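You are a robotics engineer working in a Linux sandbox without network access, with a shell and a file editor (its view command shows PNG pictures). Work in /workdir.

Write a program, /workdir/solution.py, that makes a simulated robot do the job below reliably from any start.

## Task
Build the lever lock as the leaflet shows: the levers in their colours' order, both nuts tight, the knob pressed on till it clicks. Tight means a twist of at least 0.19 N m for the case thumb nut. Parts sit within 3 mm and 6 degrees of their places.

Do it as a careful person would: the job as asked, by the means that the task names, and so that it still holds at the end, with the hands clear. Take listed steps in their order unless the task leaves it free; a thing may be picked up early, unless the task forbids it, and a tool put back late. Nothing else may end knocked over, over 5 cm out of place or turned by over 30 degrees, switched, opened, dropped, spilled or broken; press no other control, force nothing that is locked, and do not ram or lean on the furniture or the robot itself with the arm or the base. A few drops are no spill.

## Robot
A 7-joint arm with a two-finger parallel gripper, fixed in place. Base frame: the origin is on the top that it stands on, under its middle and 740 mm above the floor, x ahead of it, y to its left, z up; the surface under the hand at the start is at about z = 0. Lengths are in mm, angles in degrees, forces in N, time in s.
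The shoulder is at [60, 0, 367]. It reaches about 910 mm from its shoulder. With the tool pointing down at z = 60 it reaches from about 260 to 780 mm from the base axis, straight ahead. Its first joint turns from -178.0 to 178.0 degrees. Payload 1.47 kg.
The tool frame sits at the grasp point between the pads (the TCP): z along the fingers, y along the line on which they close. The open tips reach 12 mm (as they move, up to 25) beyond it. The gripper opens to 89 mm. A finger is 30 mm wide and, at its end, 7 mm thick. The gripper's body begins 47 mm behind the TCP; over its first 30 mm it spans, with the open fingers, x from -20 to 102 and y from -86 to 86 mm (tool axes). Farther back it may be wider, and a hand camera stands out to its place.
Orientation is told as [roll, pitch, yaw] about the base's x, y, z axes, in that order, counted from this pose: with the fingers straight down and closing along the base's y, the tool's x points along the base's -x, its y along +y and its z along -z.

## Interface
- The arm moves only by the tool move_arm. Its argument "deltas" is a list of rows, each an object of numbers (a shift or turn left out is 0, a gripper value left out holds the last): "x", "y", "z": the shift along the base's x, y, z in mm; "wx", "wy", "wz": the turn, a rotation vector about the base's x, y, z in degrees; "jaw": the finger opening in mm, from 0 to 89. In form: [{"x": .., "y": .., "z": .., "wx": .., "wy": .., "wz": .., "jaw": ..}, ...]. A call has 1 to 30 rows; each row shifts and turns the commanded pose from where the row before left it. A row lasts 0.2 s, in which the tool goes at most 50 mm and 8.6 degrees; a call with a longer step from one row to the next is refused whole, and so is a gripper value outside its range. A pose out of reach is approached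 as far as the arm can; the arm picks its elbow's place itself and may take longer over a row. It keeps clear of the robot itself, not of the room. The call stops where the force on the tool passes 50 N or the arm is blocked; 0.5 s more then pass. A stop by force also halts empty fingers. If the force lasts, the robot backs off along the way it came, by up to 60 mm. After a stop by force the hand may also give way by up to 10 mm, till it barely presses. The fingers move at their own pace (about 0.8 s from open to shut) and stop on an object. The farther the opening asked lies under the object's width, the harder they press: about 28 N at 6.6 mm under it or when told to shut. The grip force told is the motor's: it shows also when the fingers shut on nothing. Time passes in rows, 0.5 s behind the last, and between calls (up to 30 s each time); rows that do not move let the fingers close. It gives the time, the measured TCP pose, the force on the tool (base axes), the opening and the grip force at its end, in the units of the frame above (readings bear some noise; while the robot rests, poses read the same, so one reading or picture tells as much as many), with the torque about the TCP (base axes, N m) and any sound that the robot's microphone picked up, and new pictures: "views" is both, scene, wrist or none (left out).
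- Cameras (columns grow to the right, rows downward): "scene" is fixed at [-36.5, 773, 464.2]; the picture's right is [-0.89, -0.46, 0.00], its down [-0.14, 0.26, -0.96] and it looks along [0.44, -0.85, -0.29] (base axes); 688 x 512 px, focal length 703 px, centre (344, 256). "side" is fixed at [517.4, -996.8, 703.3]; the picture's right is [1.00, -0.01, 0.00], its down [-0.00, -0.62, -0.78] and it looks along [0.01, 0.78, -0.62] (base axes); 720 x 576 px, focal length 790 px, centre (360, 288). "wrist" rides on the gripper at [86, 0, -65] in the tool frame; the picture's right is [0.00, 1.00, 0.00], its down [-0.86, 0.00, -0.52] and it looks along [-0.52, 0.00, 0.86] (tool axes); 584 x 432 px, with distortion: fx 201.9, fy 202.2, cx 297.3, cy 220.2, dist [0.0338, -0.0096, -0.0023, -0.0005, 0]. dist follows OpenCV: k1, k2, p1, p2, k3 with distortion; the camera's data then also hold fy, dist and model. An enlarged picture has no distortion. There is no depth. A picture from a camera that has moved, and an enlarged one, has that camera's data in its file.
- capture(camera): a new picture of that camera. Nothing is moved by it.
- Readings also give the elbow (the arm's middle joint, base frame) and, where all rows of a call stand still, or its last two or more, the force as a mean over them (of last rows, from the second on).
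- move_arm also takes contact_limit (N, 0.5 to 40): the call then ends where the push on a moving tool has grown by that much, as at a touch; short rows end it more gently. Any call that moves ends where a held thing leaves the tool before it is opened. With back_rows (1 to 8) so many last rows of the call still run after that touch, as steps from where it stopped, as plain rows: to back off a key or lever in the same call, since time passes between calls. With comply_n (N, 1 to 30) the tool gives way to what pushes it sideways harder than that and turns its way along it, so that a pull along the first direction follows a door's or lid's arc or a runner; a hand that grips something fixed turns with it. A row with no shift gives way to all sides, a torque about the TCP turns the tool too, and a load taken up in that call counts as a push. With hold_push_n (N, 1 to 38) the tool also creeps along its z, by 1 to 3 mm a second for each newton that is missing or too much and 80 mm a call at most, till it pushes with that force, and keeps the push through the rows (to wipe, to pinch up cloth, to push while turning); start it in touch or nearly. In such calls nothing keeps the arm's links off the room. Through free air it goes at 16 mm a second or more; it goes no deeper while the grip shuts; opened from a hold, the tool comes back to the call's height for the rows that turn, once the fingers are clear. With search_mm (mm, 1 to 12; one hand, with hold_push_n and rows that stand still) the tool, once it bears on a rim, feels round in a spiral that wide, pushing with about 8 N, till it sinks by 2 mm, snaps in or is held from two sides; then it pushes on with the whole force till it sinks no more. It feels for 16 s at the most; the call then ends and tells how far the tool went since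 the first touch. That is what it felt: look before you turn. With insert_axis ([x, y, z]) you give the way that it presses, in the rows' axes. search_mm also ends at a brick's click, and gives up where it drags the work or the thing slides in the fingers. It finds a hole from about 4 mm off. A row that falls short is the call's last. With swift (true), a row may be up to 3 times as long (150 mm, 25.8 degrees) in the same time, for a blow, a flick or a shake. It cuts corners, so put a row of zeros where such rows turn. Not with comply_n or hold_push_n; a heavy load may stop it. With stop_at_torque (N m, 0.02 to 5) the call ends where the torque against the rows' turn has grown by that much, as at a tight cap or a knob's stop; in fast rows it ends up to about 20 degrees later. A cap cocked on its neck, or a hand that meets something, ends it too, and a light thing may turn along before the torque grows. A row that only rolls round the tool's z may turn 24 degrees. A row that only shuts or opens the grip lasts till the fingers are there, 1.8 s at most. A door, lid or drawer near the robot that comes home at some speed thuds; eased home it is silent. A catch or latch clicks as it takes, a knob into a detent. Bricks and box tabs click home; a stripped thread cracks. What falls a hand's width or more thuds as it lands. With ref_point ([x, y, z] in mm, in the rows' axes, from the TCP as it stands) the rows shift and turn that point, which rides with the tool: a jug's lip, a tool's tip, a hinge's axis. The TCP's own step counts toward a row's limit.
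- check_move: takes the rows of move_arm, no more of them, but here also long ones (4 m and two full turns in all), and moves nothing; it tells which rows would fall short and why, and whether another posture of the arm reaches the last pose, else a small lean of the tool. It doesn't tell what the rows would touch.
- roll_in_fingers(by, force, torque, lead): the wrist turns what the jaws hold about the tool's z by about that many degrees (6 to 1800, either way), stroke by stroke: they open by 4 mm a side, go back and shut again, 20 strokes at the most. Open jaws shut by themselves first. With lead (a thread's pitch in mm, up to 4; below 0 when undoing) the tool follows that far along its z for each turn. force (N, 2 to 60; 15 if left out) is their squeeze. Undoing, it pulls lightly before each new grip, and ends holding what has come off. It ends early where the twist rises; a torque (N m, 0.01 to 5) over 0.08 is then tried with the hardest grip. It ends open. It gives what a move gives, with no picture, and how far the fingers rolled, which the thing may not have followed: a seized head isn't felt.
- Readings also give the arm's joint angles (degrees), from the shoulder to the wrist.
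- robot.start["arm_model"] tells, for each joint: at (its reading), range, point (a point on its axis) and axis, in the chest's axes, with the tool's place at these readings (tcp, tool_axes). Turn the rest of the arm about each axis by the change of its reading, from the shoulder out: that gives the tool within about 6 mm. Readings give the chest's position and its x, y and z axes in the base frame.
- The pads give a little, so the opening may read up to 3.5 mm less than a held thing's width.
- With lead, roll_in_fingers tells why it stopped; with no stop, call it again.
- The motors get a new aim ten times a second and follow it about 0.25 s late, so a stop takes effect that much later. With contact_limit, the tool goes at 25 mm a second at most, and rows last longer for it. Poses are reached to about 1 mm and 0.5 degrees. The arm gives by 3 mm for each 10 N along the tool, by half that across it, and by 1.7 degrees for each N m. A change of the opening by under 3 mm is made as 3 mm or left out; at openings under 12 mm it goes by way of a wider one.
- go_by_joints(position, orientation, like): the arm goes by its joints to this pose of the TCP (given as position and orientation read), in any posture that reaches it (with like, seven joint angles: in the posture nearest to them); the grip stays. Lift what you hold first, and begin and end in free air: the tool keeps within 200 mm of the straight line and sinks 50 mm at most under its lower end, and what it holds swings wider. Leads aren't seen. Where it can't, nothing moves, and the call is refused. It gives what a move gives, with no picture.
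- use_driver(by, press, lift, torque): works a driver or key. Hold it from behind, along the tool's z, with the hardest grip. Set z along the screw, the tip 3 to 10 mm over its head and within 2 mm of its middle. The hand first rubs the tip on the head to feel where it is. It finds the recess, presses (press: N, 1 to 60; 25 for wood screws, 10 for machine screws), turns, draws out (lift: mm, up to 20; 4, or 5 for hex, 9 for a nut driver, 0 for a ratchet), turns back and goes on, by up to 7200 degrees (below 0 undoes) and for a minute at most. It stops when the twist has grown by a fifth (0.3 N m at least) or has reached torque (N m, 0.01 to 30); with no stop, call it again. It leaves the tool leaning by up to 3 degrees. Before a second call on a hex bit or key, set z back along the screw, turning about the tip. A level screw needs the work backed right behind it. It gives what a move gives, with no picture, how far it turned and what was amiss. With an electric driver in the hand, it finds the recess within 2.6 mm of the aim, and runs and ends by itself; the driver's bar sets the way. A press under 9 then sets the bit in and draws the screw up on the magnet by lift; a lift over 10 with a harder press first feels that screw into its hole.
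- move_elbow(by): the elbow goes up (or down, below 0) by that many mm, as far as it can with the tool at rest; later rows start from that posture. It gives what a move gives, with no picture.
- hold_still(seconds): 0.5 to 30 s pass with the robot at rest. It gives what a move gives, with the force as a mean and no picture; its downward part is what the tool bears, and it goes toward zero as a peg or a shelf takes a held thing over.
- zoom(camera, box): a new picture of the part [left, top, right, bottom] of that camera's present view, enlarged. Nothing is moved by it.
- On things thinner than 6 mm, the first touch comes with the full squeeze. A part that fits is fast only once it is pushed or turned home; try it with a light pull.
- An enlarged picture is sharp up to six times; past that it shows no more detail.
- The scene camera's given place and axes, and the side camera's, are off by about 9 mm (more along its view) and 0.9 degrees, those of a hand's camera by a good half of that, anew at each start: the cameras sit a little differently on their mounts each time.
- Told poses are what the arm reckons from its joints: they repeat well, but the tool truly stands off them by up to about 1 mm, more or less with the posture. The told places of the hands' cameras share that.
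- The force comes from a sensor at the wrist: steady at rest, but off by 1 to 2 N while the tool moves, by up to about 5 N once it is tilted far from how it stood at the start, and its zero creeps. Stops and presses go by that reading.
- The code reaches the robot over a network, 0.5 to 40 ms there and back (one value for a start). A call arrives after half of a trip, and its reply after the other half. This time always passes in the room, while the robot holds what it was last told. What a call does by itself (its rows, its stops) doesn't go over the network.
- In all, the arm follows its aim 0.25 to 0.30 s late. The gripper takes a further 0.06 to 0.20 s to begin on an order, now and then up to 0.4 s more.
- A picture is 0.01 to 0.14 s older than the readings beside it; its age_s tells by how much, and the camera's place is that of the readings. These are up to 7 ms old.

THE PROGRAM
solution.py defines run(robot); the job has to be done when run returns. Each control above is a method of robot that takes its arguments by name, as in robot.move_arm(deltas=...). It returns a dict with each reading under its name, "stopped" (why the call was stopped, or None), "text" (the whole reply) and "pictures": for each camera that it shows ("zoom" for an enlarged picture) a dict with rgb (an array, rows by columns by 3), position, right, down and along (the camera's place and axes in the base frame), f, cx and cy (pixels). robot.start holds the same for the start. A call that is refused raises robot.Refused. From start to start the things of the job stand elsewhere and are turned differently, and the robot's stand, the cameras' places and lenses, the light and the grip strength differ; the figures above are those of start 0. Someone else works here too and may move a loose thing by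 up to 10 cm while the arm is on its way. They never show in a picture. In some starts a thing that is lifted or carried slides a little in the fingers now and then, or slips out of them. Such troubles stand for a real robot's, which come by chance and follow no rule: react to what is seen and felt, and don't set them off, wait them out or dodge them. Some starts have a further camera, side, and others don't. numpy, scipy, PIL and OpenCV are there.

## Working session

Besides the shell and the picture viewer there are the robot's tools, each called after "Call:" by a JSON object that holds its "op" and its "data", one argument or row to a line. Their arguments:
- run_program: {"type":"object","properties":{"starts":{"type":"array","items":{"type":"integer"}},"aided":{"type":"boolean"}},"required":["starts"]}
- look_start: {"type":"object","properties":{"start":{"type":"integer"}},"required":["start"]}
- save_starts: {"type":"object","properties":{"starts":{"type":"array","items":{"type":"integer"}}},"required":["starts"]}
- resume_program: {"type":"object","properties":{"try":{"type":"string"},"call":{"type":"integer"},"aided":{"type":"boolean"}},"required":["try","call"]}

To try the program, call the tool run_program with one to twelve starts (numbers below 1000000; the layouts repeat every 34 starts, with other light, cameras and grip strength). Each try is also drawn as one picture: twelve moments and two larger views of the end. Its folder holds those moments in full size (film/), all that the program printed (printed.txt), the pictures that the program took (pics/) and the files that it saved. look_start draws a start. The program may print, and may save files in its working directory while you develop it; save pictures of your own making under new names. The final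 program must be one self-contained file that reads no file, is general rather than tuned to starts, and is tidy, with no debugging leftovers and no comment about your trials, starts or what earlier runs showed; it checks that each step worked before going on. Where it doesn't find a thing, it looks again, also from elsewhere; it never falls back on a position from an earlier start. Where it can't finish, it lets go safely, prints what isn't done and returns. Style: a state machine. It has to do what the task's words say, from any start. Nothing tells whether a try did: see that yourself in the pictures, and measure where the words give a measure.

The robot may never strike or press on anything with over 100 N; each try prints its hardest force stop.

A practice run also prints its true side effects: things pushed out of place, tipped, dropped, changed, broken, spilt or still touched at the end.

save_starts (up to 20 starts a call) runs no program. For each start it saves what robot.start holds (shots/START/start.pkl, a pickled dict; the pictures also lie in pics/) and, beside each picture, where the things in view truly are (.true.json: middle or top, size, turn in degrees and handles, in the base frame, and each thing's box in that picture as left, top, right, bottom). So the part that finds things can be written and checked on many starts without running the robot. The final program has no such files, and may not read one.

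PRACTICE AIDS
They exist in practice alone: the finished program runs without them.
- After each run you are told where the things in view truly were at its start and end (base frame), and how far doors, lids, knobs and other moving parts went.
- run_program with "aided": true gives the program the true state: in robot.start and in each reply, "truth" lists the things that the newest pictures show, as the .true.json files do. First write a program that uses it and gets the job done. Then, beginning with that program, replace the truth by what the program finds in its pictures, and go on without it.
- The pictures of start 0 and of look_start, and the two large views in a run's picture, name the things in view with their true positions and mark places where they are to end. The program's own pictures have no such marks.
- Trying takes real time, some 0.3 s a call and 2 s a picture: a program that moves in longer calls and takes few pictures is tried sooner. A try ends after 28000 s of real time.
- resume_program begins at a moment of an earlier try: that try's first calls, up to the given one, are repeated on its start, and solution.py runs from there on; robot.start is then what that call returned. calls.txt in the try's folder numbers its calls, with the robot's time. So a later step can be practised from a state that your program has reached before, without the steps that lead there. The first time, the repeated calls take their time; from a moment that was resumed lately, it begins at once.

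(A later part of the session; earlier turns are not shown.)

```bash
cd /workdir; cat src/d_vision.py src/e_arm.py src/f_world.py
```

```text
# ------------------------------------------------------------------------------------------------ vision

Fit = namedtuple("Fit", "pose score seen")     # score: how much of the model's edges the pictures bear out


def camera_pose(picture):
    axes = np.c_[picture["right"], picture["down"], picture["along"]]
    return rigid(Rotation.from_matrix(axes).as_matrix(), picture["position"])


def sample(image, pixels, fill=0):
    pixels = np.float32(pixels)
    return cv2.remap(image, pixels[..., 0], pixels[..., 1], cv2.INTER_LINEAR, borderValue=(fill,) * 4)


def slopes_of(image, blur):
    image = cv2.GaussianBlur(np.float32(image), (0, 0), blur)
    return cv2.Sobel(image, -1, 1, 0, scale=1 / 8), cv2.Sobel(image, -1, 0, 1, scale=1 / 8)


def evened(weight, directions):
    """Weights under which the many points of a long straight edge count for less."""
    angle = np.arctan2(directions[:, 1], directions[:, 0])
    return weight / (np.cos(angle[:, None] - np.arange(12) * np.pi / 12) ** 16
                     @ np.bincount(np.int32(np.round(angle * 12 / np.pi)) % 12, weight, 12) + 0.1 * weight.sum()) ** 0.7


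class View:
    """A picture without distortion, its camera's pose, and the boxes that stood in the way."""

    def __init__(self, picture, pose, screens=None):
        self.rgb, self.pose, self.screens = picture["rgb"], pose, screens
        self.f, self.centre = picture["f"], np.array([picture["cx"], picture["cy"]]) - 0.5
        self.size = np.array(self.rgb.shape[1::-1])
        self.claimed = np.zeros(self.rgb.shape[:2], np.uint8)      # where known bodies account for the edges

    @property
    def eye(self):
        return self.pose[:3, 3]

    def project(self, points):
        p = undo(self.pose, points)
        return p[..., :2] / np.maximum(p[..., 2:], 1.0) * self.f + self.centre

    def shows(self, pixels, margin=2):
        return ((pixels > margin) & (pixels < self.size - 1 - margin)).all(-1)

    def scale(self, point):
        """Pixels per mm at a point."""
        return self.f / max(undo(self.pose, point)[2], 1.0)

    def spread(self, image, plane, size):
        """An image of this view as it falls on a plane, on a grid of whole x and y."""
        lens = np.array([[self.f, 0, self.centre[0]], [0, self.f, self.centre[1]], [0, 0, 1]])
        return cv2.warpPerspective(image, lens @ (inverse(self.pose) @ plane)[:3, [1, 0, 3]], tuple(size[::-1]),
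                                   flags=cv2.INTER_LINEAR | cv2.WARP_INVERSE_MAP)

    @lru_cache(8)
    def slopes(self):
        return slopes_of(self.rgb, 0.8)

    @cached_property
    def unscreened(self):
        """A mask of the pixels that the fingers and the robot's stand leave free."""
        mask = np.ones(self.rgb.shape[:2], np.uint8)
        for pixels in map(self.project, self.screens.fillings()):
            if self.shows(pixels, -9999).any():
                cv2.fillConvexPoly(mask, cv2.convexHull(np.int32(pixels[self.shows(pixels, -9999)])), 0)
        return cv2.erode(mask, np.ones((5, 5)), borderValue=0)

    def contour(self, body, others=(), most=None):
        """The visible edge points of a body, with their weights, their pixels and the edges' normals there."""
        points, along, weight = body.shape.contour(undo(body.pose, self.eye), most)
        points = apply(body.pose, points)
        pixels = self.project(points)
        keep = self.shows(pixels)
        for other in (*others, self.screens):
            if other is not None and keep.any():
                keep[keep] = ~other.hide(points[keep], self.eye)
        points, pixels = points[keep], pixels[keep]
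        along = self.project(points + 0.1 * along[keep] @ body.pose[:3, :3].T) - pixels
        return points, weight[keep], pixels, unit(along) @ [[0, 1], [-1, 0]]

    def claim(self, bodies):
        """Marks the edges of these bodies, so that they do not pass for those of another."""
        for body in bodies:
            points, _, pixels, _ = self.contour(body)
            if len(points):
                marks = np.zeros_like(self.claimed)
                marks[tuple(np.int32(pixels + 0.5).T[::-1])] = 1
                size = 2 * round(max(1.0 * self.scale(points.mean(0)), 2)) + 1
                self.claimed |= cv2.dilate(marks, cv2.getStructuringElement(cv2.MORPH_ELLIPSE, (size, size)))

    def edges_across(self, pixels, normals, reach, count=4):
        """The offsets and strengths (0 to 1) of the best edges on a line across each point."""
        offsets = np.arange(-reach - 1, reach + 2)
        line = pixels[:, None] + offsets[:, None] * normals[:, None]
        gx, gy = (sample(slope, line) for slope in self.slopes())
        nx, ny = normals[:, 0, None, None], normals[:, 1, None, None]
        across, along = norm(gx * nx + gy * ny), norm(gy * nx - gx * ny)
        left, mid, right = across[:, :-2], across[:, 1:-1], across[:, 2:]
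        strongest = cv2.dilate(across, np.ones((1, 7)))[:, 1:-1]
        peak = (mid > left) & (mid >= right) & (mid > 0.5 * strongest)
        strength = np.maximum(mid - 1.5 * along[:, 1:-1] - 0.8, 0) * peak
        offset = offsets[1:-1] + 0.5 * (right - left) / np.maximum(2 * mid - left - right, 1e-6) * peak
        best = np.argsort(-strength, 1)[:, :count]
        strength = np.take_along_axis(strength, best, 1)
        return np.take_along_axis(offset, best, 1), strength / (strength + 5)

    def motion(self, points, normals):
        """How far each edge point moves across its edge, in pixels, as it shifts by 1 mm along x, y and z."""
        p = undo(self.pose, points)
        local = np.c_[normals, -np.sum(normals * p[:, :2], 1) / p[:, 2]] * (self.f / p[:, 2:])
        return local @ self.pose[:3, :3].T


def refine(body, views, others=(), spread=(3, 3, 3, 5, 5, 5), frame=np.eye(4), reach=3.0, slack=0.15, most=900):
    """Fits a body's pose to the edges in the views.

    spread is how far the pose may be off, along and about the axes of frame; reach is how far from the
    model an edge is sought, and slack how far the views may disagree, both in mm.
    """
    shape, pose = body
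    axes = np.kron(np.eye(2), frame[:3, :3])
    prior = axes @ np.diag(1 / np.square(spread)) @ axes.T
    score = seen = 0.0
    rounds = np.geomspace(reach, min(reach, 4 * slack), 4 if reach > 1.5 else 2)
    for wide, narrow in zip(rounds, np.r_[rounds[1:], 2 * slack]):
        pivot = apply(pose, shape.middle)
        rows = []
        for view in views:
            points, weight, pixels, normals = view.contour(Body(shape, pose), others, most)
            if len(points) < 8:
                continue
            motion = view.motion(points, normals)
            scale = norm(motion)[:, None]
            offset, strength = view.edges_across(pixels, normals, int(np.clip(wide * np.median(scale), 3, 45)))
            slope = np.c_[motion, np.radians(np.cross(points - pivot, motion))] / scale
            even = evened(weight, normals)
            rows.append(np.c_[slope, offset / scale, strength, weight, np.maximum(slack, 0.7 / scale),
                              even * weight.sum() / even.sum(), view.claimed[tuple(np.int32(pixels + 0.5).T[::-1])]])
        if not rows:
            return Fit(pose, 0.0, 0.0)
        slope, offset, strength, weight, blur, even, claimed = np.split(np.vstack(rows), (6, 10, 14, 15, 16, 17), 1)
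        weight = weight[:, 0]
        back = step_between(pose, body.pose, shape.middle)
        step = np.zeros(6)
        for width in np.geomspace(wide / 2, narrow / 2, 6):
            width = np.maximum(width, blur)
            belief = strength * np.exp(-0.5 * np.square((offset - (slope @ step)[:, None]) / width))
            share = belief / (belief.sum(1, keepdims=True) + 0.15)
            worth = weight * min(0.3, 40 * len(rows) / weight.sum()) / np.square(width[:, 0])
            step = np.linalg.solve(slope.T @ (slope * (worth * share.sum(1))[:, None]) + prior,
                                   slope.T @ (worth * (share * offset).sum(1)) + prior @ back)
        pose = nudged(pose, step, pivot)
        match = strength * np.exp(-0.5 * np.square((offset - (slope @ step)[:, None]) / (1.5 * blur)))
        match = np.where(claimed, np.minimum(match, 0.3), match)
        score, seen = match.max(1) @ even[:, 0] / weight.sum(), weight.sum()
    return Fit(pose, score, seen)


# ----------------------------------------------------------------------------------------------- the arm

SHOULDER = np.array([60.0, 0.0, 367.0])
STAND_FRONT, STAND_SIDES, STAND_TOP = 138, (-135, 217), 102     # the plate that bears the arm and overhangs the table
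STAND = Boxes([(np.eye(4), (-200, STAND_FRONT, *STAND_SIDES, 67, STAND_TOP))])
DOWN = turn(y=180)
CAMERA = rigid(np.array([[0, 1, 0], [-0.8562, 0, -0.5167], [-0.5167, 0, 0.8562]]).T, (86, 0, -65))
WIDE_OPEN = 89
PAD = 15.5          # half the width of a finger's pad
ROW_KEYS = ("x", "y", "z", "wx", "wy", "wz")


def tip_reach(opening):
    """How far the finger tips stand beyond the TCP."""
    return np.sqrt(55 ** 2 - (opening / 2 - 9) ** 2) - 29.7


def finger_boxes(opening):
    tip, gap = tip_reach(opening), opening / 2
    links = ((PAD, 7, 0, 41), (8, 13.5, 8, 41), (14, 16, 38, 55), (6, min(45, 86 - gap), 55, 100))
    return [(-x, x, side * gap, side * (gap + y), tip - low, tip - high)
            for x, y, low, high in links for side in (1, -1)]


def hand_boxes(opening):
    body = [(-37, 37, -52, 52, -150, -45), (72, 106, -13, 13, -92, -55), (35, 90, -10, 10, -130, -80),
            (-55, -33, -25, 25, -118, -82), (-45, 45, -45, 45, -330, -150)]
    return Boxes((np.eye(4), limits) for limits in finger_boxes(opening) + body)


@lru_cache(None)
def hand_points(opening):
    """Points on the hand, dense at the finger ends; the rest is taken a little larger than it is."""
    boxes = hand_boxes(opening)
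    points = []
    for number, (pose, half) in enumerate(zip(boxes.poses, boxes.half)):
        step, spare = (2.0, 0) if number < 4 else (7, 1) if number < 8 else (16, 5)
        grid = lattice(*(span(-h, h, step) for h in half + spare))
        points.append(apply(pose, grid[(np.abs(grid) > half + spare - 1e-6).any(1)]))
    points = np.vstack(points)
    sparse = (points[:, 2] > tip_reach(opening) - 12) | (np.arange(len(points)) % 3 == 0) | (points[:, 2] < -20)
    return np.float32(points[sparse])


@lru_cache(4)
def mitten_points(opening):
    """Points on the hand with the fingers anywhere up to this opening."""
    return np.unique(np.vstack([hand_points(round(between)) for between in span(0, opening, 30)]), axis=0)


@lru_cache(None)
def hand_hull(opening):
    return hand_points(opening)[ConvexHull(hand_points(opening)).vertices]


def withdrawn(tool, distance):
    """A tool pose drawn back the steepest way that keeps the pads in their planes."""
    return shift(*distance * unit(EZ - tool[2, 1] * tool[:3, 1])) @ tool


def polar(pose):
    """A tool pose as the arm sees it: azimuth, radius, height, roll of the last joint, and lean."""
    azimuth = heading(pose[:3, 3] - SHOULDER)
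    seen = turn(z=-azimuth) @ pose
    lean = aligning(-EZ, seen[:3, 2])
    roll = -heading((inverse(lean) @ seen)[:3, 0])
    return np.r_[azimuth, norm((pose[:3, 3] - SHOULDER)[:2]), pose[2, 3], roll, rotation_vector(lean)[:2]]


def from_polar(azimuth, radius, height, roll, lean_x=0.0, lean_y=0.0):
    return (shift(SHOULDER[0]) @ turn(z=azimuth) @ shift(radius, 0, height) @ turn(lean_x, lean_y)
            @ turn(z=180 - roll) @ DOWN)


class Chain:
    """The arm's joints, solved for many tool poses at once with the elbow up."""

    def __init__(self, start):
        model, chest = start["arm_model"], np.array(start["chest position"])
        self.at, self.points, self.axes = np.array(model["at"]), model["point"] + chest, unit(model["axis"])
        self.low, self.high = np.transpose(model["range"]) + [[4, 4, 4, 39, 65, 55, 20], [-4, -4, -4, -3, -65, -6, -20]]
        self.tool = rigid(Rotation.from_matrix(np.transpose(model["tool_axes"])).as_matrix(), model["tcp"] + chest)
        self.kit = None

    def forward(self, joints):
        """The tool's poses, how they change with each joint, and where the joints are."""
        pose, points, axes = np.tile(np.eye(4), (len(joints), 1, 1)), [], []
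        for angle, point, axis in zip(np.radians(joints - self.at).T, self.points, self.axes):
            points.append(pose[:, :3, :3] @ point + pose[:, :3, 3])
            axes.append(pose[:, :3, :3] @ axis)
            link = np.tile(np.eye(4), (len(joints), 1, 1))
            link[:, :3, :3] = Rotation.from_rotvec(angle[:, None] * axis).as_matrix()
            link[:, :3, 3] = point - link[:, :3, :3] @ point
            pose = pose @ link
        pose, points, axes = pose @ self.tool, np.stack(points, 1), np.stack(axes, 1)
        return pose, np.concatenate([np.cross(axes, pose[:, None, :3, 3] - points), 200 * axes], 2), points

    def solve(self, poses):
        """Joint angles for each pose, and whether they reach it."""
        poses = np.asarray(poses)
        azimuth = heading((poses[:, :3, 3] - SHOULDER).T)
        joints = np.tile([0.0, 15, 0, 80, 0, 65, 0], (len(poses), 1))
        joints[:, 0], joints[:, 6] = azimuth, wrapped(azimuth - heading((poses[:, :3, 0] - poses[:, :3, 2] * (
            poses[:, 2:3, 0] / np.minimum(poses[:, 2:3, 2] - 1, -0.1))).T))
        for _ in range(24):
            now, slopes, places = self.forward(joints)
            twist = Rotation.from_matrix(poses[:, :3, :3] @ now[:, :3, :3].transpose(0, 2, 1)).as_rotvec()
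            error = np.c_[poses[:, :3, 3] - now[:, :3, 3], 200 * twist]
            slopes[:, 2] = 0
            step = np.linalg.solve(slopes @ slopes.transpose(0, 2, 1) + 150 * np.eye(7), slopes @ error[..., None])
            step = np.degrees(step[..., 0])
            joints = np.clip(joints + step * 25 / np.maximum(np.abs(step).max(1, keepdims=True), 25),
                             self.low, self.high)
        return joints, (norm(error) < 1.5) & self.under_shelf(places)

    def under_shelf(self, places):
        """Whether the forearm and the wrist keep off the shelf."""
        if self.kit is None:
            return True
        limb = undo(self.kit, np.vstack([np.linspace(places[:, 3], places[:, 5], 8), places[None, :, 6]]))
        return (norm(np.maximum((SHELF_FRONT, SHELF_BOTTOM) - limb[..., 1:], 0)) > 85).all(0)


class Arm:
    """Moves the tool, works the fingers and takes pictures with the hand's camera."""

    def __init__(self, robot):
        self.robot, self.reading, self.chain = robot, robot.start, Chain(robot.start)
        self.lens = robot.start["pictures"]["wrist"]
        self.mount = np.eye(4)      # how far the camera truly sits off its told place
        self.aim = self.tool        # the commanded pose, from which the rows count
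        self.clicked = False        # whether a click has been heard

    @property
    def tool(self):
        lean = Rotation.from_euler("xyz", self.reading["orientation"], degrees=True).as_matrix()
        return rigid(lean, self.reading["position"]) @ DOWN

    @property
    def opening(self):
        return self.reading["width"]

    @property
    def force(self):
        return np.array(self.reading["ft_force"])

    @property
    def twist(self):
        """The torque against a turn to the right, as seen from above."""
        return self.reading["wrist_torque"][2]

    def order(self, rows, **options):
        self.reading = self.robot.move_arm(deltas=rows, **options)
        self.clicked |= any(sound in str(self.reading.get("heard")) for sound in ("snap", "click"))

    def rows(self, poses, stride, swing=8.0):
        rows, last = [], self.aim
        for pose in poses:
            step = step_between(last, pose)
            count = max(1, int(np.ceil(max(norm(step[:3]) / stride, norm(step[3:]) / swing))))
            rows += [step / count] * count
            last = pose
        return rows

    def can_follow(self, poses):
        """Asks the robot whether it could lead the tool through these poses from its present posture."""
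        rows = [dict(zip(ROW_KEYS, map(float, row))) for row in self.rows(poses, 999, 999)]
        return "every row is in reach" in self.robot.check_move(deltas=rows)["text"]

    def move(self, *poses, stride=48.0, swing=8.0, jaw=None, rest=1, **options):
        """Leads the tool through the poses; tells whether it got there without a stop."""
        rows = self.rows(poses, stride, swing) + [np.zeros(6)] * rest
        for first in range(0, len(rows), 30):
            deltas = [dict(zip(ROW_KEYS, map(float, row))) for row in rows[first:first + 30]]
            if jaw is not None:
                deltas[0]["jaw"] = float(np.clip(jaw, 0, WIDE_OPEN))
            self.order(deltas, **options)
            for row in rows[first:first + 30]:
                self.aim = nudged(self.aim, row)
            if self.reading["stopped"] or norm(step_between(self.aim, self.tool)) > 5:
                self.aim = self.tool
                return False
        miss = step_between(self.aim, self.tool)
        if rest and "hold_push_n" not in options:
            self.aim = nudged(self.aim, miss * np.clip(norm(miss[:3]) - 0.3, 0.15, 0.7))
        return True

    def roll(self, angle, swing=23.0, **options):
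        """Turns the tool to the right about its own axis."""
        legs = np.linspace(0, angle, 2 + int(abs(angle) / 100))[1:]
        return self.move(*(self.aim @ turn(z=leg) for leg in legs), swing=swing, **options)

    def settle(self, pose):
        """Goes to a pose nearby, as exactly as the motors' steps allow."""
        for _ in range(3):
            self.move(pose, stride=3, swing=2)
            if norm((pose - self.tool)[:2, 3]) < 0.35:
                return

    def grip(self, opening):
        self.order([{"jaw": float(np.clip(opening, 0, WIDE_OPEN))}])

    def raise_elbow(self, slack=0.1):
        """Brings the arm into the posture that the plans assume, with the tool at rest."""
        if abs(np.sin(np.radians(self.reading["joint angles"][1:3])).prod()) > slack:
            self.reading = self.robot.move_elbow(by=250)

    @property
    def flipped(self):
        """Whether the shoulder or the wrist has turned over, which costs the arm much of its reach."""
        _, shoulder, upper_arm, _, forearm, wrist, _ = self.reading["joint angles"]
        return (abs(upper_arm) > 100 and shoulder < 0) or (abs(forearm) > 100 and wrist < 0)

    def go_by_joints(self, pose):
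        """Goes to a pose in the posture that the plans assume."""
        angles = Rotation.from_matrix((pose @ DOWN)[:3, :3]).as_euler("xyz", degrees=True)
        self.reading = self.robot.go_by_joints(position=pose[:3, 3].tolist(), orientation=angles.tolist(),
                                               like=self.chain.solve([pose])[0][0].tolist())
        self.aim = self.tool

    def zoom(self, points, margin=8.0):
        """An enlarged view of these points, with a margin in mm around them."""
        seen = undo(self.tool @ CAMERA @ self.mount, np.atleast_2d(points))
        depth = np.maximum(seen[:, 2:], 20)
        flat = np.vstack([(seen[:, :2] + side) / depth for side in (-margin, margin)])
        square = np.minimum(np.square(norm(flat)), 2.5)[:, None]
        bend = 1 + self.lens["dist"][0] * square + self.lens["dist"][1] * square ** 2
        size = np.array(self.lens["rgb"].shape[1::-1])
        pixels = np.clip(flat * bend * self.lens["f"] + (self.lens["cx"], self.lens["cy"]), 0, size)
        half = size * max((np.ptp(pixels, axis=0) / size).max(), 1 / 6) / 2
        middle = np.clip((pixels.min(0) + pixels.max(0)) / 2, half, size - half)
        box = [int(round(v)) for v in np.r_[middle - half, middle + half]]
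        picture = self.robot.zoom(camera="wrist", box=box)["pictures"]["zoom"]
        told = camera_pose(picture)
        told[:3, 3] = (told[:3, 3] + apply(self.tool, CAMERA[:3, 3])) / 2
        fingers = Boxes((self.tool, box) for box in finger_boxes(self.opening))
        return View(picture, told @ self.mount, fingers + STAND)


# --------------------------------------------------------------------------------------------- obstacles

ROOMS = np.array([-1, 0, 0.5, 1, 2, 3.5, 6, 10])     # the steps in which room to the side is told


def ground(kit, x, y, inset=0):
    """The height of the table, the mat or the leaflet at these places."""
    u, v = (row[0] * x + row[1] * y + row[3] for row in np.float32(inverse(kit)[:2]))
    mat = (u > MAT[0] + inset) & (u < MAT[1] - inset) & (v > MAT[2] + inset) & (v < MAT[3] - inset)
    leaflet = (v - LEAFLET_FOOT - 3 * inset) / np.float32(np.tan(np.radians(LEAFLET_LEAN)))
    return np.maximum(leaflet, np.float32(kit[2, 3]) + mat * np.float32(MAT_TOP))


class Terrain:
    """A height map of all that stands around a place."""

    def __init__(self, kit, bodies, centre, reach=250, cell=0.5):
        self.low, self.cell, self.size = np.float32(centre[:2]) - reach, cell, int(2 * reach / cell)
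        x, y = np.ix_(*(low + (np.arange(self.size, dtype=np.float32) + 0.5) * cell for low in self.low))
        heights = np.zeros((self.size, self.size), np.float32)
        for body in bodies:
            if norm(body.middle[:2] - centre[:2]) < 1.5 * reach + body.shape.radius:
                points = apply(body.pose, body.shape.fine_skin if cell < 1.5 else body.shape.skin)
                np.maximum.at(heights, self.cells(points), np.float32(points[:, 2]))
        heights = cv2.morphologyEx(heights, cv2.MORPH_CLOSE, np.ones((3, 3)))
        heights[(x < STAND_FRONT + 1) & (y > STAND_SIDES[0] - 3) & (y < STAND_SIDES[1] + 3)] = STAND_TOP + 1
        heights[np.hypot(x - SHOULDER[0], y) < 72] = 600
        if kit is not None:
            heights = np.maximum(heights, ground(kit, x, y))
        heights[[0, -1]] = heights[:, [0, -1]] = 0
        self.heights = heights

    @cached_property
    def widened(self):
        heights = np.int16(np.minimum(self.heights, 3000) * 10)
        discs = (cv2.getStructuringElement(cv2.MORPH_ELLIPSE, (2 * round(room / self.cell) + 1,) * 2)
                 for room in ROOMS[1:])
        maps = np.stack([cv2.dilate(heights, disc) for disc in discs], -1)
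        maps[[0, -1]] = maps[:, [0, -1]] = 0
        return maps

    def cells(self, points):
        cells = np.clip(((points[..., :2] - self.low) / self.cell).astype(np.int32), 0, self.size - 1)
        return cells[..., 0], cells[..., 1]

    def lifts(self, poses, points):
        """How far the points must rise at each pose to be clear, for each step of room to the side."""
        poses = np.float32(poses)
        placed = np.float32(points) @ poses[:, :3, :3].transpose(0, 2, 1) + poses[:, None, :3, 3]
        return (self.widened[self.cells(placed)] - np.int16(placed[..., 2:] * 10)).max(1) / 10

    def room(self, poses, points, above=0.3):
        """How much room to the side the points have at each pose; below zero where they would touch."""
        return ROOMS[(self.lifts(poses, points) <= -above).sum(1)]
```

```bash
cd /workdir; cat src/g_find.py
```

```text
# ----------------------------------------------------------------------------------------- finding things

BINS = 8                    # edge directions told apart in the coarse search
SURE, LIKELY = 0.5, 0.4     # the scores from which a part counts as seen: from afar, and from close by
FAINT = 0.25                # the score under which a fit means nothing
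SHAKES = np.kron(np.diag([4, 4, 5, 14, 14, 20]), [[1], [-1]])      # steps that may lead out of a poor fit
ANY_WAY_UP = tuple(unit([up for up in lattice(*[(-1, 0, 1)] * 3) if up.any()]))


class Relief:
    """The evidence for level edges at any height over a patch of the table, fused from several viewpoints."""
    CELL, LAYER, BORDER = 1.5, 3.0, 70

    def __init__(self, stations, low, high, frame):
        self.frame, self.low = frame, np.array(low, float) - self.BORDER * self.CELL
        self.size = ((np.array(high) - low) / self.CELL).astype(int) + 2 * self.BORDER
        self.grounds = [self.ground(views) for views in stations]
        self.layers = {}

    def ground(self, views):
        """A station's edges as they fall on the table, by direction, and where it saw the table."""
        half = self.CELL / 2
        plane = self.frame @ shift(*self.low - half / 2) @ np.diag([half, half, 1, 1])
        maps, seen = np.zeros((BINS, *self.size), np.float32), np.zeros(self.size, np.float32)
        for view in views:
            free = cv2.erode(view.spread(view.unscreened, plane, 2 * self.size), np.ones((3, 3)))
            y, x, width, height = (np.array(cv2.boundingRect(free)) + 1) // 2
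            if min(width, height) < 8:
                continue
            fine = np.s_[2 * x:2 * (x + height - 1), 2 * y:2 * (y + width - 1)]
            coarse = np.s_[x:x + height - 1, y:y + width - 1]
            rgb, claimed = (view.spread(image, plane @ shift(2 * x, 2 * y), free[fine].shape)
                            for image in (cv2.GaussianBlur(view.rgb, (0, 0), 0.6), view.claimed))
            gy, gx = slopes_of(rgb, 0.5)
            new = free[fine] * (1 - claimed)
            xx, xy, yy = (np.einsum("ijk,ijk->ij", a, b) * new for a, b in ((gx, gx), (gx, gy), (gy, gy)))
            for number, angle in enumerate(np.arange(BINS) * np.pi / BINS):
                c, s = float(np.cos(angle)), float(np.sin(angle))
                across = np.abs(c * c * xx + 2 * c * s * xy + s * s * yy)
                strength = np.maximum(np.sqrt(across) - 1.2 * np.sqrt(np.abs(xx + yy - across)) - 1, 0)
                strength = cv2.dilate(strength / (strength + 10), np.ones((3, 3)))
                strength = cv2.GaussianBlur(strength, (0, 0), 1.2)[::2, ::2]
                maps[number][coarse] = np.maximum(maps[number][coarse], strength)
            seen[coarse] = np.maximum(seen[coarse], free[fine][::2, ::2])
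        maps = [m - 0.7 * cv2.blur(m, (9, 9)) for m in maps]
        return undo(self.frame, views[0].eye), [np.uint8(100 * m + 100.5) for m in maps + [seen]]

    def layer(self, number):
        if number not in self.layers:
            total = np.full((BINS + 1, *self.size), -100 * len(self.grounds), np.int16)
            for eye, maps in self.grounds:
                scale = eye[2] / (eye[2] - number * self.LAYER)
                x, y = (eye[:2] - self.low) / self.CELL * (1 - scale)
                total += [cv2.warpAffine(m, np.array([[scale, 0, y], [0, scale, x]]), m.shape[::-1], borderValue=100,
                                         flags=cv2.INTER_LINEAR | cv2.WARP_INVERSE_MAP) for m in maps]
            shares = np.float32(150 / np.maximum(total[BINS], min(150, 100 * len(self.grounds))))
            self.layers[number] = np.int8(total[:BINS] * shares)
        return self.layers[number]

    def matches(self, shape, up, levels):
        """How well a shape's outline from above matches at each spot as it rests one way up; and in which pose."""
        width, height = self.size - 2 * self.BORDER
        best, poses = np.zeros((width, height), np.int32), []
        pose = aligning(up + 1e-4 * EY, EZ) @ shift(*-shape.middle)
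        pose = shift(z=-apply(pose, shape.hull)[:, 2].min()) @ pose
        points, along, weight = shape.contour(undo(pose, 2000 * EZ))
        weight = evened(weight, along @ pose[:3, :3].T)
        chosen = np.searchsorted(np.cumsum(weight), (np.arange(64) + 0.5) / 64 * weight.sum())
        points, along = apply(pose, points[chosen]), along[chosen] @ pose[:3, :3].T
        for yaw in span(0, 360, min(30, np.degrees(3.5 / norm(points[:, :2]).max())))[:-1]:
            cells = np.int32(np.round(apply(turn(z=yaw), points)[:, :2] / self.CELL)) + self.BORDER
            bins = np.int32(np.round((heading(along.T) + yaw + 90) / 180 * BINS)) % BINS
            for level in levels:
                layers = np.int32(np.round((points[:, 2] + level) / self.LAYER))
                score = np.zeros((width, height), np.int16)
                for (x, y), number, direction in zip(np.clip(cells, 0, 2 * self.BORDER), layers, bins):
                    score += self.layer(number)[direction, x:x + width, y:y + height]
                np.maximum(best, (np.int32(score) << 14) + len(poses), out=best)
                poses.append(shift(z=level) @ turn(z=yaw) @ pose)
        return best, poses

    def search(self, shape, ups, levels, count, rivals=3):
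        """For each of the spots where a shape matches best, its best poses with different ways up."""
        maps, poses = zip(*(self.matches(shape, up, levels) for up in ups))
        maps, radius = np.array(maps), int(max(0.4 * shape.radius, 9) / self.CELL)
        for _ in range(count):
            peak = np.unravel_index(maps.argmax(), maps.shape)[1:]
            corner = np.maximum(np.array(peak) - radius, 0)
            near = maps[:, corner[0]:peak[0] + radius + 1, corner[1]:peak[1] + radius + 1]
            found = []
            for way in np.argsort(-near.max((1, 2)))[:rivals]:
                cell = corner + np.unravel_index(near[way].argmax(), near[way].shape)
                place = self.low + (cell + self.BORDER) * self.CELL
                found.append(self.frame @ shift(*place) @ poses[way][near[way].max() % (1 << 14)])
            near[:] = 0
            yield found


def showing(stations, body):
    """Of each station, the fewest views that show all that it saw of a body."""
    views = []
    for station in stations:
        shown = np.array([view.shows(view.project(body.hull)) for view in station])
        for _ in range(2):
            best = shown.sum(1).argmax()
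            if shown[best].mean() > 0.1:
                views.append(station[best])
                shown &= ~shown[best]
    return views


def at_rest(body):
    """The pose in which a body comes to lie if it is let go on a level top."""
    up = body.pose[:3, :3] @ body.shape.settled(body.pose[2, :3])
    pose = nudged(body.pose, np.r_[0, 0, 0, rotation_vector(aligning(up, EZ))], body.middle)
    return shift(z=body.hull[:, 2].min() - apply(pose, body.shape.hull)[:, 2].min()) @ pose


def strongest(fits):
    """The fit that the pictures bear out best; of two equal scores, the one from more edges counts for more."""
    return max(fits, key=lambda fit: fit.score * np.sqrt(fit.seen))


def best_fit(kind, guesses, views, others, kit, slack):
    """The best fit of a part near any of the guesses or their look-alikes; it favours one that lies flat."""
    terrain = Terrain(kit, others, apply(guesses[0], kind.shape.middle), kind.shape.radius + 45, 1.5)

    def fitted(pose, reach, spread=(3, 3, 3, 10, 10, 10)):
        fit = refine(Body(kind.shape, pose), views, others, spread, reach=reach, slack=slack, most=450)
        skin = apply(fit.pose, kind.shape.skin)
        sunk = (ground(kit, skin[:, 0], skin[:, 1], 2) - skin[:, 2]).max()
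        afloat = -terrain.lifts([np.eye(4)], skin)[0, 3]
        wedged = 60 * max(map(Body(kind.shape, fit.pose).overlap, others))
        return fit._replace(score=fit.score * np.exp(-max(sunk - 1, afloat - 1, wedged - 1, 0) / (50 * slack)))

    fit = strongest([fitted(guess, 3.0) for guess in guesses])
    for step in SHAKES:
        if 0.2 < fit.score < SURE:
            fit = strongest([fit, fitted(nudged(fit.pose, step, apply(fit.pose, kind.shape.middle)), 5.0)])
    fit = strongest([fit] + [fitted(fit.pose @ like, 2.0) for like in kind.likes])
    up = min(kind.rests, key=lambda up: angle_between(up, fit.pose[2, :3]))
    if np.abs(up).max() < 1 or angle_between(up, fit.pose[2, :3]) > 8:
        return fit
    upright = rotation_vector(aligning(fit.pose[:3, :3] @ up, EZ))
    flat = nudged(fit.pose, np.r_[0, 0, 0, upright], apply(fit.pose, kind.shape.middle))
    foot = apply(flat, kind.shape.hull)[:, 2].min() - kit[2, 3]
    level = min((0, MAT_TOP, *(home[2, 3] for home in kind.homes)), key=lambda level: abs(level - foot))
    if abs(level - foot) > 4:
        return fit
    flat = fitted(shift(z=level - foot) @ flat, 2.5, (3, 3, 0.3, 0.15, 0.15, 10))
    return flat if flat.score > fit.score - 0.04 else fit


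def sight_parts(parts, stations, fixed, kit, area, rigour):
    """The fits of these parts' kinds that the views offer, the best first.

    With rigour 0 the parts are taken to lie on the table or the mat, with 1 also on other things, with 2 in any way.
    """
    sightings, sure = [], []
    views = [view for station in stations for view in station]

    def note(kind, fit):
        sightings.append((kind, fit))
        body = Body(kind.shape, fit.pose)
        if fit.score > SURE + 0.05 and not any(body.clashes(other) for other in fixed + sure):
            sure.append(body)
            for view in views:
                view.claim([body])

    def missing(kind):
        return wanted[kind] - sum(body.shape is kind.shape for body in sure)

    for view in views:
        view.claim([Body(BARE_MAT, kit), *fixed])
    wanted = Counter(part.kind for part in parts)
    for kind in wanted:
        known = [part.pose for part in parts if part.kind is kind and part.pose is not None]
        for pose in [kit @ home for home in kind.homes] + known:
            body = Body(kind.shape, pose)
            fit = refine(body, showing(stations, body), fixed, (1, 1, 0.3, 0.2, 0.2, 3), reach=2, slack=0.3, most=450)
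            note(kind, fit._replace(score=1.2 * fit.score))
    relief = Relief(stations, *area, kit)
    for kind in filter(missing, wanted):
        levels = (0, MAT_TOP, *{home[2, 3] for home in kind.homes}) + (rigour > 0) * (22, FLOOR, 42, 52, WALL_TOP + 4)
        spots = relief.search(kind.shape, kind.rests + (rigour > 1) * ANY_WAY_UP, levels, 50, 3 + rigour)
        free = ([pose for pose in poses if max(map(Body(kind.shape, pose).overlap, fixed + sure)) < 0.03 + 0.1 * rigour]
                for poses in spots)
        for number, poses in enumerate(islice(filter(None, free), 10 + 5 * rigour)):
            if missing(kind) > 0 or number < 2:
                note(kind, best_fit(kind, poses, showing(stations, Body(kind.shape, poses[0])), fixed + sure, kit, 0.3))
    return sorted((pair for pair in sightings if pair[1].score > FAINT), key=lambda pair: -pair[1].score)


def colours_on(pose, stretch, views):
    """The colours along a stretch of a lever's upper face, from each view that shows all of it."""
    spots = apply(pose, lattice(span(*stretch, 0.5), span(-6, 6, 0.5), (3 * (pose[2, 2] > 0),)))
    return [np.float32(sample(view.rgb, view.project(spots)[None])[0]) for view in views
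            if view.shows(view.project(spots)).all() and not view.screens.hide(spots, view.eye).any()]


def face_up(pose, views):
    """Whether a lever lies with its number and its paint upward; its back is plain brass."""
    contrasts = [np.percentile(norm(colours - np.median(colours, 0)), 90) / (norm(np.median(colours, 0)) + 20)
                 for colours in colours_on(pose, (49.5, 57.5), views)]
    return np.mean(contrasts or 1) > 0.2


def paint_misses(pose, views):
    """How far the colour at a lever's round end is off each of the paints."""
    colour = np.median(np.vstack(colours_on(pose, (8, 19), views) + [np.ones(3)]), axis=0) + 1
    return {f"{name} lever": norm(colour / colour.sum() - paint) for name, paint in PAINTS.items()}


def sort_levers(levers, stations):
    """Deals the poses found for levers out among the levers by their colours."""
    poses, costs = [lever.pose for lever in levers if lever.pose is not None], []
    for pose in poses:
        views = showing(stations, Body(LEVER.shape, pose))
        misses, trust = paint_misses(pose, views), 1 if face_up(pose, views) else 0.1
        costs.append([trust * misses[lever.name] ** 2 for lever in levers])
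    for lever in levers:
        lever.pose = None
    for found, number in zip(*linear_sum_assignment(np.reshape(costs, (len(poses), len(levers))))):
        levers[number].pose = poses[found]


def fit_in_hand(guess, view, others, tool, play):
    """Fits a held part: where it is expected, or else where it may have slid to between the pads."""
    def fitted(poses, spread, reach):
        return [refine(Body(guess.shape, pose), [view], others, spread, tool, reach) for pose in poses]

    fit, = fitted([guess.pose], (0.4, 0.5, 0.3, 1, 1, play), 1.4)
    slid = strongest(fitted([guess.pose, raised(guess.pose, -4)], (2, 0.5, 2, 1, 6, 1.5 * play), 3))
    if max(fit.score, slid.score) < LIKELY:
        pads = tool @ shift(z=15)
        poses = [raised(pads @ turn(0, swing, spin) @ inverse(pads) @ guess.pose, -fall)
                 for swing, spin, fall in lattice(range(-45, 46, 15), (-20, 0, 20), (0, 7, 14))]
        slid = strongest([slid] + fitted(poses, (4, 2, 4, 3, 10, 10), 5))
    return slid if slid.score > fit.score + 0.06 else fit


def fit_in_seat(seated, views, others):
    """Fits a part that has been let go at its seat: there, or else held up above it."""
    fit = refine(seated, views, others, (0.6, 0.6, 0.3, 0.5, 0.5, 3), reach=1.5)
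    high = [refine(Body(seated.shape, shift(z=height) @ seated.pose), views, others, (1, 1, 2, 5, 5, 4), reach=3)
            for height in (0, 3, 6, 10)]
    high = max([fit] + [f for f in high if f.pose[2, 3] > seated.pose[2, 3] - 0.8], key=lambda fit: fit.score)
    return high if high.score > fit.score + 0.06 else fit


def calibrated(eyes, cases):
    """The camera's true mount and the kit's pose, from the case's poses as seen from the told camera poses."""
    corners = lattice((-75, 100), (-58, 58), (45,))
    seen = [undo(eye, apply(case, corners)) for eye, case in zip(eyes, cases)]
    first = shift(*cases[0][:2, 3]) @ turn(z=heading(cases[0][:3, 0]))

    def poses(x):
        return shift(*x[:3]) @ turn(*x[3:6]), first @ shift(*x[6:9]) @ turn(*x[9:])

    def misses(x):
        mount, kit = poses(x)
        rows = [(apply(eye @ mount, points) - apply(kit, corners)).ravel() / 0.5 for eye, points in zip(eyes, seen)]
        return np.r_[np.concatenate(rows), x / (8, 8, 8, 1, 1, 1, 99, 99, 0.3, 0.03, 0.03, 99)]

    result = least_squares(misses, np.zeros(12), loss="soft_l1")
    return *poses(result.x), 0.5 * np.median(np.abs(result.fun))
```

```bash
cd /workdir; cat src/h_plan.py
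```

```text
# ------------------------------------------------------------------------------------------ planning holds

Grips = namedtuple("Grips", "poses costs width give")   # tool poses in a part's frame that share one orientation
Plan = namedtuple("Plan", "cost grip width give opening target seating")    # give: how much narrower it may turn out
PICK_SPARE, RELEASE_SPARE = 5, 2    # the least by which the fingers stand wider than the part
STEEPEST = 68                       # the most that the tool may lean
HANDY = 540                         # the distance from the shoulder at which it can lean every way
REGRIP = 2.5                        # the cost of putting a part down and taking it anew
UPS = np.unique(np.round([(turn(z=a) @ turn(y=b))[:3, 2] for a, b in lattice(span(0, 360, 7.5), span(0, 180, 7.5))], 6),
                axis=0)             # the ways up that are tried for putting a part down


@lru_cache(1)
def grips_of(kind):
    """All the ways to hold a part, each with a cost that grows as the hold gets less sure."""
    families = []
    for handle in kind.handles:
        face = lattice(span(*handle.across, 1.5), span(*handle.up, 1))
        balance = undo(handle.frames[0], kind.shape.balance)[::2]
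        places = lattice(span(handle.across[0] - 12, handle.across[1] + 12, 3),
                         handle.depths or np.arange(handle.up[1] - 2.3, handle.up[0] - 24, -2.0))
        for tilt in range(-180, 180, 10):
            axes = turn(y=-tilt) @ DOWN
            side, along = axes[:3:2, 0], axes[:3:2, 2]
            tips = places + (0, PAD * abs(along[0]))
            deep, off = (tips[:, None] - face) @ along, (face - tips[:, None]) @ side
            patch = (deep > 0.6 * handle.margin) & (deep < 28) & (np.abs(off) < PAD - handle.margin)
            share = patch / np.maximum(patch.sum(1, keepdims=True), 1)
            middle = share @ face
            spread = np.sum(share * norm(face - middle[:, None]), 1)
            costs = ((2 + kind.mass * norm(middle - balance) / 700) / (spread + 2) + np.abs(np.sum(share * off, 1)) / 25
                     + 4 / np.clip((deep * patch).max(1), 1, 14))
            kept = np.flatnonzero(patch.any(1))
            kept = kept[np.argsort(costs[kept])]
            poses = np.tile(axes, (len(kept), 1, 1))
            poses[:, :3:2, 3] = tips[kept] - along * tip_reach(handle.width)
            families += [Grips(frame @ poses @ hand, costs[kept], handle.width, 4)
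                         for frame in handle.frames for hand in spins(180) if len(kept)]
    return families


def pinch(shape, grip):
    """What the pads meet of a part as they close: the place of its middle, its width and the hold's cost."""
    x, y, z = undo(grip, shape.skin).T
    inside = np.minimum(PAD - np.abs(x), -z)        # how far inside the pads' outline each point lies
    if (inside > 3).sum() < 20:
        return 0.0, 0.0, np.inf
    low, high = y[inside > 0].min(), y[inside > 0].max()
    slant = max(y[inside > 3].min() - low, high - y[inside > 3].max()) / 3
    left, right = (np.c_[x, z][(inside > 0) & (np.abs(y - side) < 0.7)] for side in (low, high))
    skew = KDTree(left).query(right)[0].min() / (high - low + 0.1)
    lever = norm((left.mean(0) + right.mean(0)) / 2 - undo(grip, shape.balance)[::2])
    cost = 1 + 5 * slant + 4 * skew + lever / 12 + 4 / min(inside.max(), 12)
    return (low + high) / 2, high - low, cost if max(slant, skew) < 0.6 and 3 < high - low < 70 else np.inf


def pinches(part, terrain):
    """Ways to take a part as it lies by whatever of it the pads meet; it may turn as they close."""
    shape, families = part.kind.shape, []
    flattest = min(part.pose[:3, :3].T, key=lambda axis: abs(axis[2]))
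    for yaw, tilt, aside in lattice(range(0, 360, 15), range(-45, 46, 15), range(-18, 19, 6)):
        tips = shift(*apply(part.pose, shape.balance)) @ turn(z=heading(flattest) + yaw) @ shift(aside, 0, -10)
        tips = tips @ turn(y=tilt) @ DOWN
        for settled in (False, True):
            middle, width, cost = pinch(shape, inverse(part.pose) @ tips)
            tool = tips @ shift(0, middle, -tip_reach(min(width, 70)))
            if not settled:
                hand = hand_points(round(min(width, 70) + PICK_SPARE))
                tips = shift(z=max(terrain.lifts([tool], hand)[0, 3] + 0.8, 0)) @ tips
        if np.isfinite(cost):
            families.append(Grips((inverse(part.pose) @ tool)[None], np.array([cost]), width, width - 2))
    return families


def fits_between_fingers(shape, grips, width):
    """For each grip, whether nothing of the part but its handle is in the hand's way."""
    skin = shape.skin[::max(1, len(shape.skin) // 900)]
    local = np.abs((skin - grips[:, None, :3, 3]) @ grips[:, :3, :3] + (0, 0, 99))
    x, y, behind = local[..., 0], local[..., 1], tip_reach(width) + 99 - local[..., 2]
    finger = (x < PAD + 1) & (y > width / 2 + 0.6) & (y < width / 2 + 20) & (behind > -0.5)
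    return ~(finger | ((behind > 50) & (x < 60))).any(1)


def slips_off(shape, pose, grip, width):
    """Whether the opened fingers can be drawn off a part without catching on it."""
    tools = [withdrawn(pose @ grip, distance) for distance in (15, 30, 45, 60)]
    return fits_between_fingers(shape, inverse(pose) @ tools, width + RELEASE_SPARE).all()


def sampled(shape, family, count):
    """Some of a family's grips, from the best to the worst."""
    kept = np.arange(0, len(family.poses), max(len(family.poses) // count, 1))
    kept = kept[fits_between_fingers(shape, family.poses[kept], family.width)]
    return family._replace(poses=family.poses[kept], costs=family.costs[kept])


def cheapest(options, count):
    return sorted((option for option in options if option[0] < 99), key=lambda option: option[0])[:count]


def best_of(*plans):
    return min(filter(None, plans), key=lambda plan: plan.cost, default=None)


def lean_cost(lean):
    return np.where(lean < STEEPEST, lean / 90 + (lean / 50) ** 2, np.inf)


@lru_cache(1)
def falls_of(shape):
    """For each way up in which a part may be let go: its foot's level, the way up it comes to lie in, the risk."""
    feet, apart = (shape.hull @ UPS.T).min(0), np.degrees(np.arccos(np.clip(UPS @ UPS.T, -1, 1)))
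    heights = UPS @ shape.balance - feet
    rests = np.where(apart < 11, heights + 0.012 * apart, np.inf).argmin(1)
    for _ in range(6):
        rests = rests[rests]
    margins = np.where(apart[np.ix_(rests, rests)] > 35, apart, 180).min(1)
    risks = angle_between(UPS, UPS[rests]) / 15 + (heights - heights[rests]) / 6 + (15 / margins) ** 2
    return feet, rests, np.where(margins > 10, risks, np.inf)


def table_costs(shape, family):
    """What it costs to hold a part by each of these grips while it is on the table in each way up."""
    axes = family.poses[0][:3, :3]
    lowest = family.poses[:, :3, 3] @ UPS.T + (hand_hull(round(family.width + 6)) @ axes.T @ UPS.T).min(0)
    costs = lean_cost(angle_between(UPS, -axes[:, 2]) + 3) + 5 * np.abs(UPS @ axes[:, 1])
    return np.where(lowest > falls_of(shape)[0] + 0.4, np.float16(costs), np.inf)


def drop_costs(terrain, tools, opening, drop):
    """What it costs to let go at each tool pose, for want of room or height."""
    lifts = np.maximum(terrain.lifts(tools, hand_points(round(opening))) + 0.4, 0)[:, 1:]
    return np.where(lifts <= drop, 0.5 / ROOMS[2:] + lifts / max(drop, 4), np.inf).min(1)


class Planner:
    """Finds a grip that serves both where a part lies and where it is to go."""

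    def __init__(self, chain, kit, others, part):
        self.chain, self.kit, self.others, self.part, self.shape = chain, kit, others, part, part.kind.shape
        self.around, self.at_seat = (Terrain(kit, others, at) for at in (part.body.middle, (kit @ part.seat)[:3, 3]))
        self.families, self.picks = self.rated(grips_of(part.kind)), {}

    def strain(self, poses):
        """How awkward each tool pose is for the arm; without end where it is out of reach."""
        poses = np.reshape(poses, (-1, 4, 4))
        if not len(poses):
            return np.zeros(0)
        joints, reached = self.chain.solve(poses)
        cost = 0.4 * (joints[:, 6] / 150) ** 4 + np.maximum(15 - joints[:, 5], 0) / 8 + 0.3 * (joints[:, 3] < 42)
        return np.where(reached, cost + lean_cost(angle_between(poses[:, :3, 2], -EZ)), np.inf)

    def rated(self, families):
        """The families of grips that the arm can take where the part lies, each with its strain."""
        fresh = [family for family in families if (self.part.pose @ family.poses[0])[2, 2] < -0.3]
        costs = self.strain([self.part.pose @ family.poses[0] for family in fresh])
        return [(cost, family) for cost, family in zip(costs, fresh) if np.isfinite(cost)]

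    def pickable(self, family):
        """The grips of a family for which there is room where the part lies, and the openings for them."""
        if id(family.poses) not in self.picks:
            hand = hand_points(round(family.width + PICK_SPARE))
            kept = np.flatnonzero(self.around.room(self.part.pose @ family.poses, hand[::9]) >= 0)
            kept = kept[fits_between_fingers(self.shape, family.poses[kept], family.width)]
            kept = np.r_[kept[:110], kept[110::max(len(kept) // 110, 1)]]
            room = self.around.room(self.part.pose @ family.poses[kept], hand)
            kept, room = kept[room >= 0.5], room[room >= 0.5]
            self.picks[id(family.poses)] = (
                family._replace(poses=family.poses[kept], costs=family.costs[kept] + 0.8 / room),
                family.width + PICK_SPARE + np.minimum(room, 6))
        return self.picks[id(family.poses)]

    def choose(self, options, terrain, seating):
        """The best plan among options of (cost so far, family of grips, the part's pose at the end)."""
        best, (spare, drop) = None, (RELEASE_SPARE, self.part.kind.drop) if seating else (6, 1)
        for cost, family, target in sorted(options, key=lambda option: option[0] + option[1].costs[0]):
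            if not cost + family.costs[0] < (best.cost - 0.15 if best else 99):
                break
            grips, openings = self.pickable(family)
            totals = cost + grips.costs + drop_costs(terrain, target @ grips.poses, family.width + spare, drop)
            for index in np.argsort(totals)[:3]:
                if totals[index] < (best.cost if best else 99) and self.serves(grips.poses[index], family.width, target):
                    best = Plan(totals[index], grips.poses[index], *family[2:], openings[index], target, seating)
        return best

    def serves(self, grip, width, target):
        """Whether a grip has not failed before, and can be taken and left again at both ends."""
        ends = np.array([self.part.pose, target])
        return (not any(np.allclose((ends[0] @ grip)[:3, :3], pose[:3, :3], atol=0.1) for pose in self.part.refused)
                and all(slips_off(self.shape, end, grip, width) for end in ends)
                and np.isfinite(self.strain(ends @ grip)).all())

    def seatings(self, families):
        """For each family, the part's poses in its seat to which the arm can bring it, with their costs."""
        kind, seat = self.part.kind, self.kit @ self.part.seat
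        options = [(number, 0.3 * (other > 0 and not kind.proud), seat @ twin)
                   for number, family in enumerate(families) for other, twin in enumerate(kind.twins)
                   if (twin @ family.poses[0])[2, 2] < (-0.999 if kind is NUT else -0.37)]
        strains = self.strain([target @ families[number].poses[0] for number, _, target in options])
        found = [[] for _ in families]
        for (number, cost, target), strain in zip(options, strains):
            found[number].append((cost + 1.5 * strain, target))
        return [cheapest(options, 4) for options in found]

    def to_seat(self):
        seatings = self.seatings([family for _, family in self.families])
        return self.choose([(cost + more, family, target) for (cost, family), options in zip(self.families, seatings)
                            for more, target in options], self.at_seat, True)

    @cached_property
    def falls(self):
        """The ways up that the part comes to lie in, and the costs of letting it go; what was tried costs more."""
        _, rests, risks = falls_of(self.shape)
        return rests, risks + REGRIP + sum(2.0 * (angle_between(UPS, up) < 14) for up in self.part.releases)

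    @cached_property
    def prospects(self):
        """For each family and each way up: its best grip to begin with, and the cost all the way to the seat."""
        kind, (rests, risks), every = self.part.kind, self.falls, grips_of(self.part.kind)
        families = [sampled(self.shape, family, max(6000 // len(every), 12)) for family in every]
        families = [family for family in families if len(family.poses)]
        seated = [np.min([cost + drop_costs(self.at_seat, target @ family.poses, family.width + RELEASE_SPARE, kind.drop)
                          for cost, target in options[:2]] + [np.full(len(family.poses), 40)], 0)
                  for family, options in zip(families, self.seatings(families))]
        tables = [table_costs(self.shape, family) for family in families]
        firsts, totals = np.zeros((len(families), len(UPS)), np.int16), np.full((len(families), len(UPS)), 40.0)
        for _ in range(4):
            onward = risks + totals.min(0)[rests]
            for number, (family, table, direct) in enumerate(zip(families, tables, seated)):
                costs = table.T + family.costs + np.minimum(direct, (table + onward).min(1))
                firsts[number], totals[number] = costs.argmin(1), np.minimum(costs.min(1), 50)
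        return families, firsts, totals

    def outlook(self, targets, terrain):
        """What it costs to go on after the part has been let go in each of these poses, all the same way up."""
        families, firsts, totals = self.prospects
        number = (UPS @ targets[0][2, :3]).argmax()
        rest = self.falls[0][number]
        best = np.argsort(totals[:, rest])[:20]
        grips = np.array([families[family].poses[firsts[family, rest]] for family in best])
        rested = targets @ nudged(np.eye(4), np.r_[0, 0, 0, rotation_vector(aligning(UPS[rest], UPS[number]))],
                                  self.shape.middle)
        rested[:, 2, 3] += apply(targets[0], self.shape.hull)[:, 2].min() - apply(rested[0], self.shape.hull)[:, 2].min()
        tools = np.reshape(rested[:, None] @ grips, (-1, 4, 4))
        costs = self.strain(tools) + 20 * (terrain.room(tools, hand_points(40)[::7], -3) < 2)
        return (np.minimum(costs.reshape(len(targets), -1), 20) + totals[best, rest]).min(1)

    def free_spots(self):
        """Places at a handy reach, flat and clear far enough around, with their costs and what stands there."""
        terrain = Terrain(self.kit, self.others, self.kit[:3, 3], 500, 2.0)
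        uneven = cv2.morphologyEx(terrain.heights, cv2.MORPH_GRADIENT, np.ones((3, 3))) > 1
        tall = terrain.heights > MAT_TOP + 2
        spots = apply(self.kit, lattice(span(-280, 300, 10), span(-280, 110, 10), (0,)))
        flat, clear = (2 * cv2.distanceTransform(np.uint8(~mask), cv2.DIST_L2, 3)[terrain.cells(spots)]
                       for mask in (uneven, tall))
        spots[:, 2] = terrain.heights[terrain.cells(spots)]
        off = np.abs(norm((spots - SHOULDER)[:, :2]) - HANDY)
        costs = (off / 60 + (off / 150) ** 4 + norm(spots - self.part.body.middle) / 300 + (spots[:, 2] < 5) * 0.5
                 + np.maximum(self.shape.radius + 60 - clear, 0) / 15 + 99 * (spots[:, 2] > MAT_TOP + 2)
                 + 12 * np.maximum(1 - flat / (self.shape.radius + 14), 0))
        costs -= costs.min()
        for _ in range(6):
            cost, spot = costs.min(), spots[costs.argmin()]
            costs[norm(spots - spot) < 60] = np.inf
            yield cost, spot, Terrain(self.kit, self.others, spot)

    def placings(self, up, spot, terrain):
        """The poses on a spot, with one way up, in which the part has room, and what it costs to go on from them."""
        pose = aligning(up + 1e-6 * EY, EZ) @ shift(*-self.shape.middle)
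        pose = shift(z=-apply(pose, self.shape.hull)[:, 2].min()) @ pose
        targets = np.array([shift(*spot) @ spin @ pose for spin in spins(30)])
        costs = self.outlook(targets, terrain)
        return [(cost, target) for cost, target, room in zip(costs, targets, terrain.room(targets, self.shape.skin, -1))
                if room > 5]

    def parkings(self, pose, grip):
        """The poses in which the part may be put down as it hangs in the fingers; the best first."""
        for _, spot, terrain in islice(self.free_spots(), 3):
            options = [(cost + self.strain(target @ grip)[0] + drop_costs(terrain, [target @ grip], 45, 20)[0], target)
                       for cost, target in self.placings(pose[2, :3], spot, terrain)]
            yield from (target for _, target in cheapest(options, 4))

    def to_table(self, families, most_turn):
        """A plan that puts the part down on a free spot, so that the rest of its way gets easier."""
        (rests, risks), turns, options = self.falls, angle_between(UPS, self.part.pose[2, :3]), []
        onward = np.where(turns <= most_turn, self.prospects[2].min(0)[rests], 99)
        risks = risks + 2 * REGRIP * ((turns[rests] < 30) & (onward > 2 * REGRIP))      # no nearer to the right way up
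        for cost, family in families:
            grips = self.pickable(family)[0]
            if len(grips.poses):
                costs = cost + risks + (table_costs(self.shape, grips).T + grips.costs).min(1)
                options += [(costs[up] + onward[up], costs[up] - grips.costs.min(), family, up)
                            for up in np.argsort(costs + onward)[:4]]
        options, best = cheapest(options, 120), None
        for extra, spot, terrain in self.free_spots() if options else ():
            if best and best.cost < options[0][0] + 0.5 * extra + 3.5:
                break
            placings = {up: self.placings(UPS[up], spot, terrain) for up in {option[3] for option in options}}
            placed = [(cost + more, family, target) for _, cost, family, up in options for more, target in placings[up]]
            strains = self.strain([target @ family.poses[0] for _, family, target in placed])
            best = best_of(best, self.choose([(cost + 0.5 * (strain + extra), *rest)
                                              for (cost, *rest), strain in zip(placed, strains)], terrain, False))
        return best

    def plan(self):
        """Straight to the seat if a good grip does for that; else by way of the table, if that is surer."""
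        best = self.to_seat()
        if not best or best.cost > 5.5:
            best = best_of(best, self.to_table(self.families, 180))
        if not best or best.cost > 14:
            best = best_of(best, self.to_table(self.rated(pinches(self.part, self.around)), 20))
        return best
```

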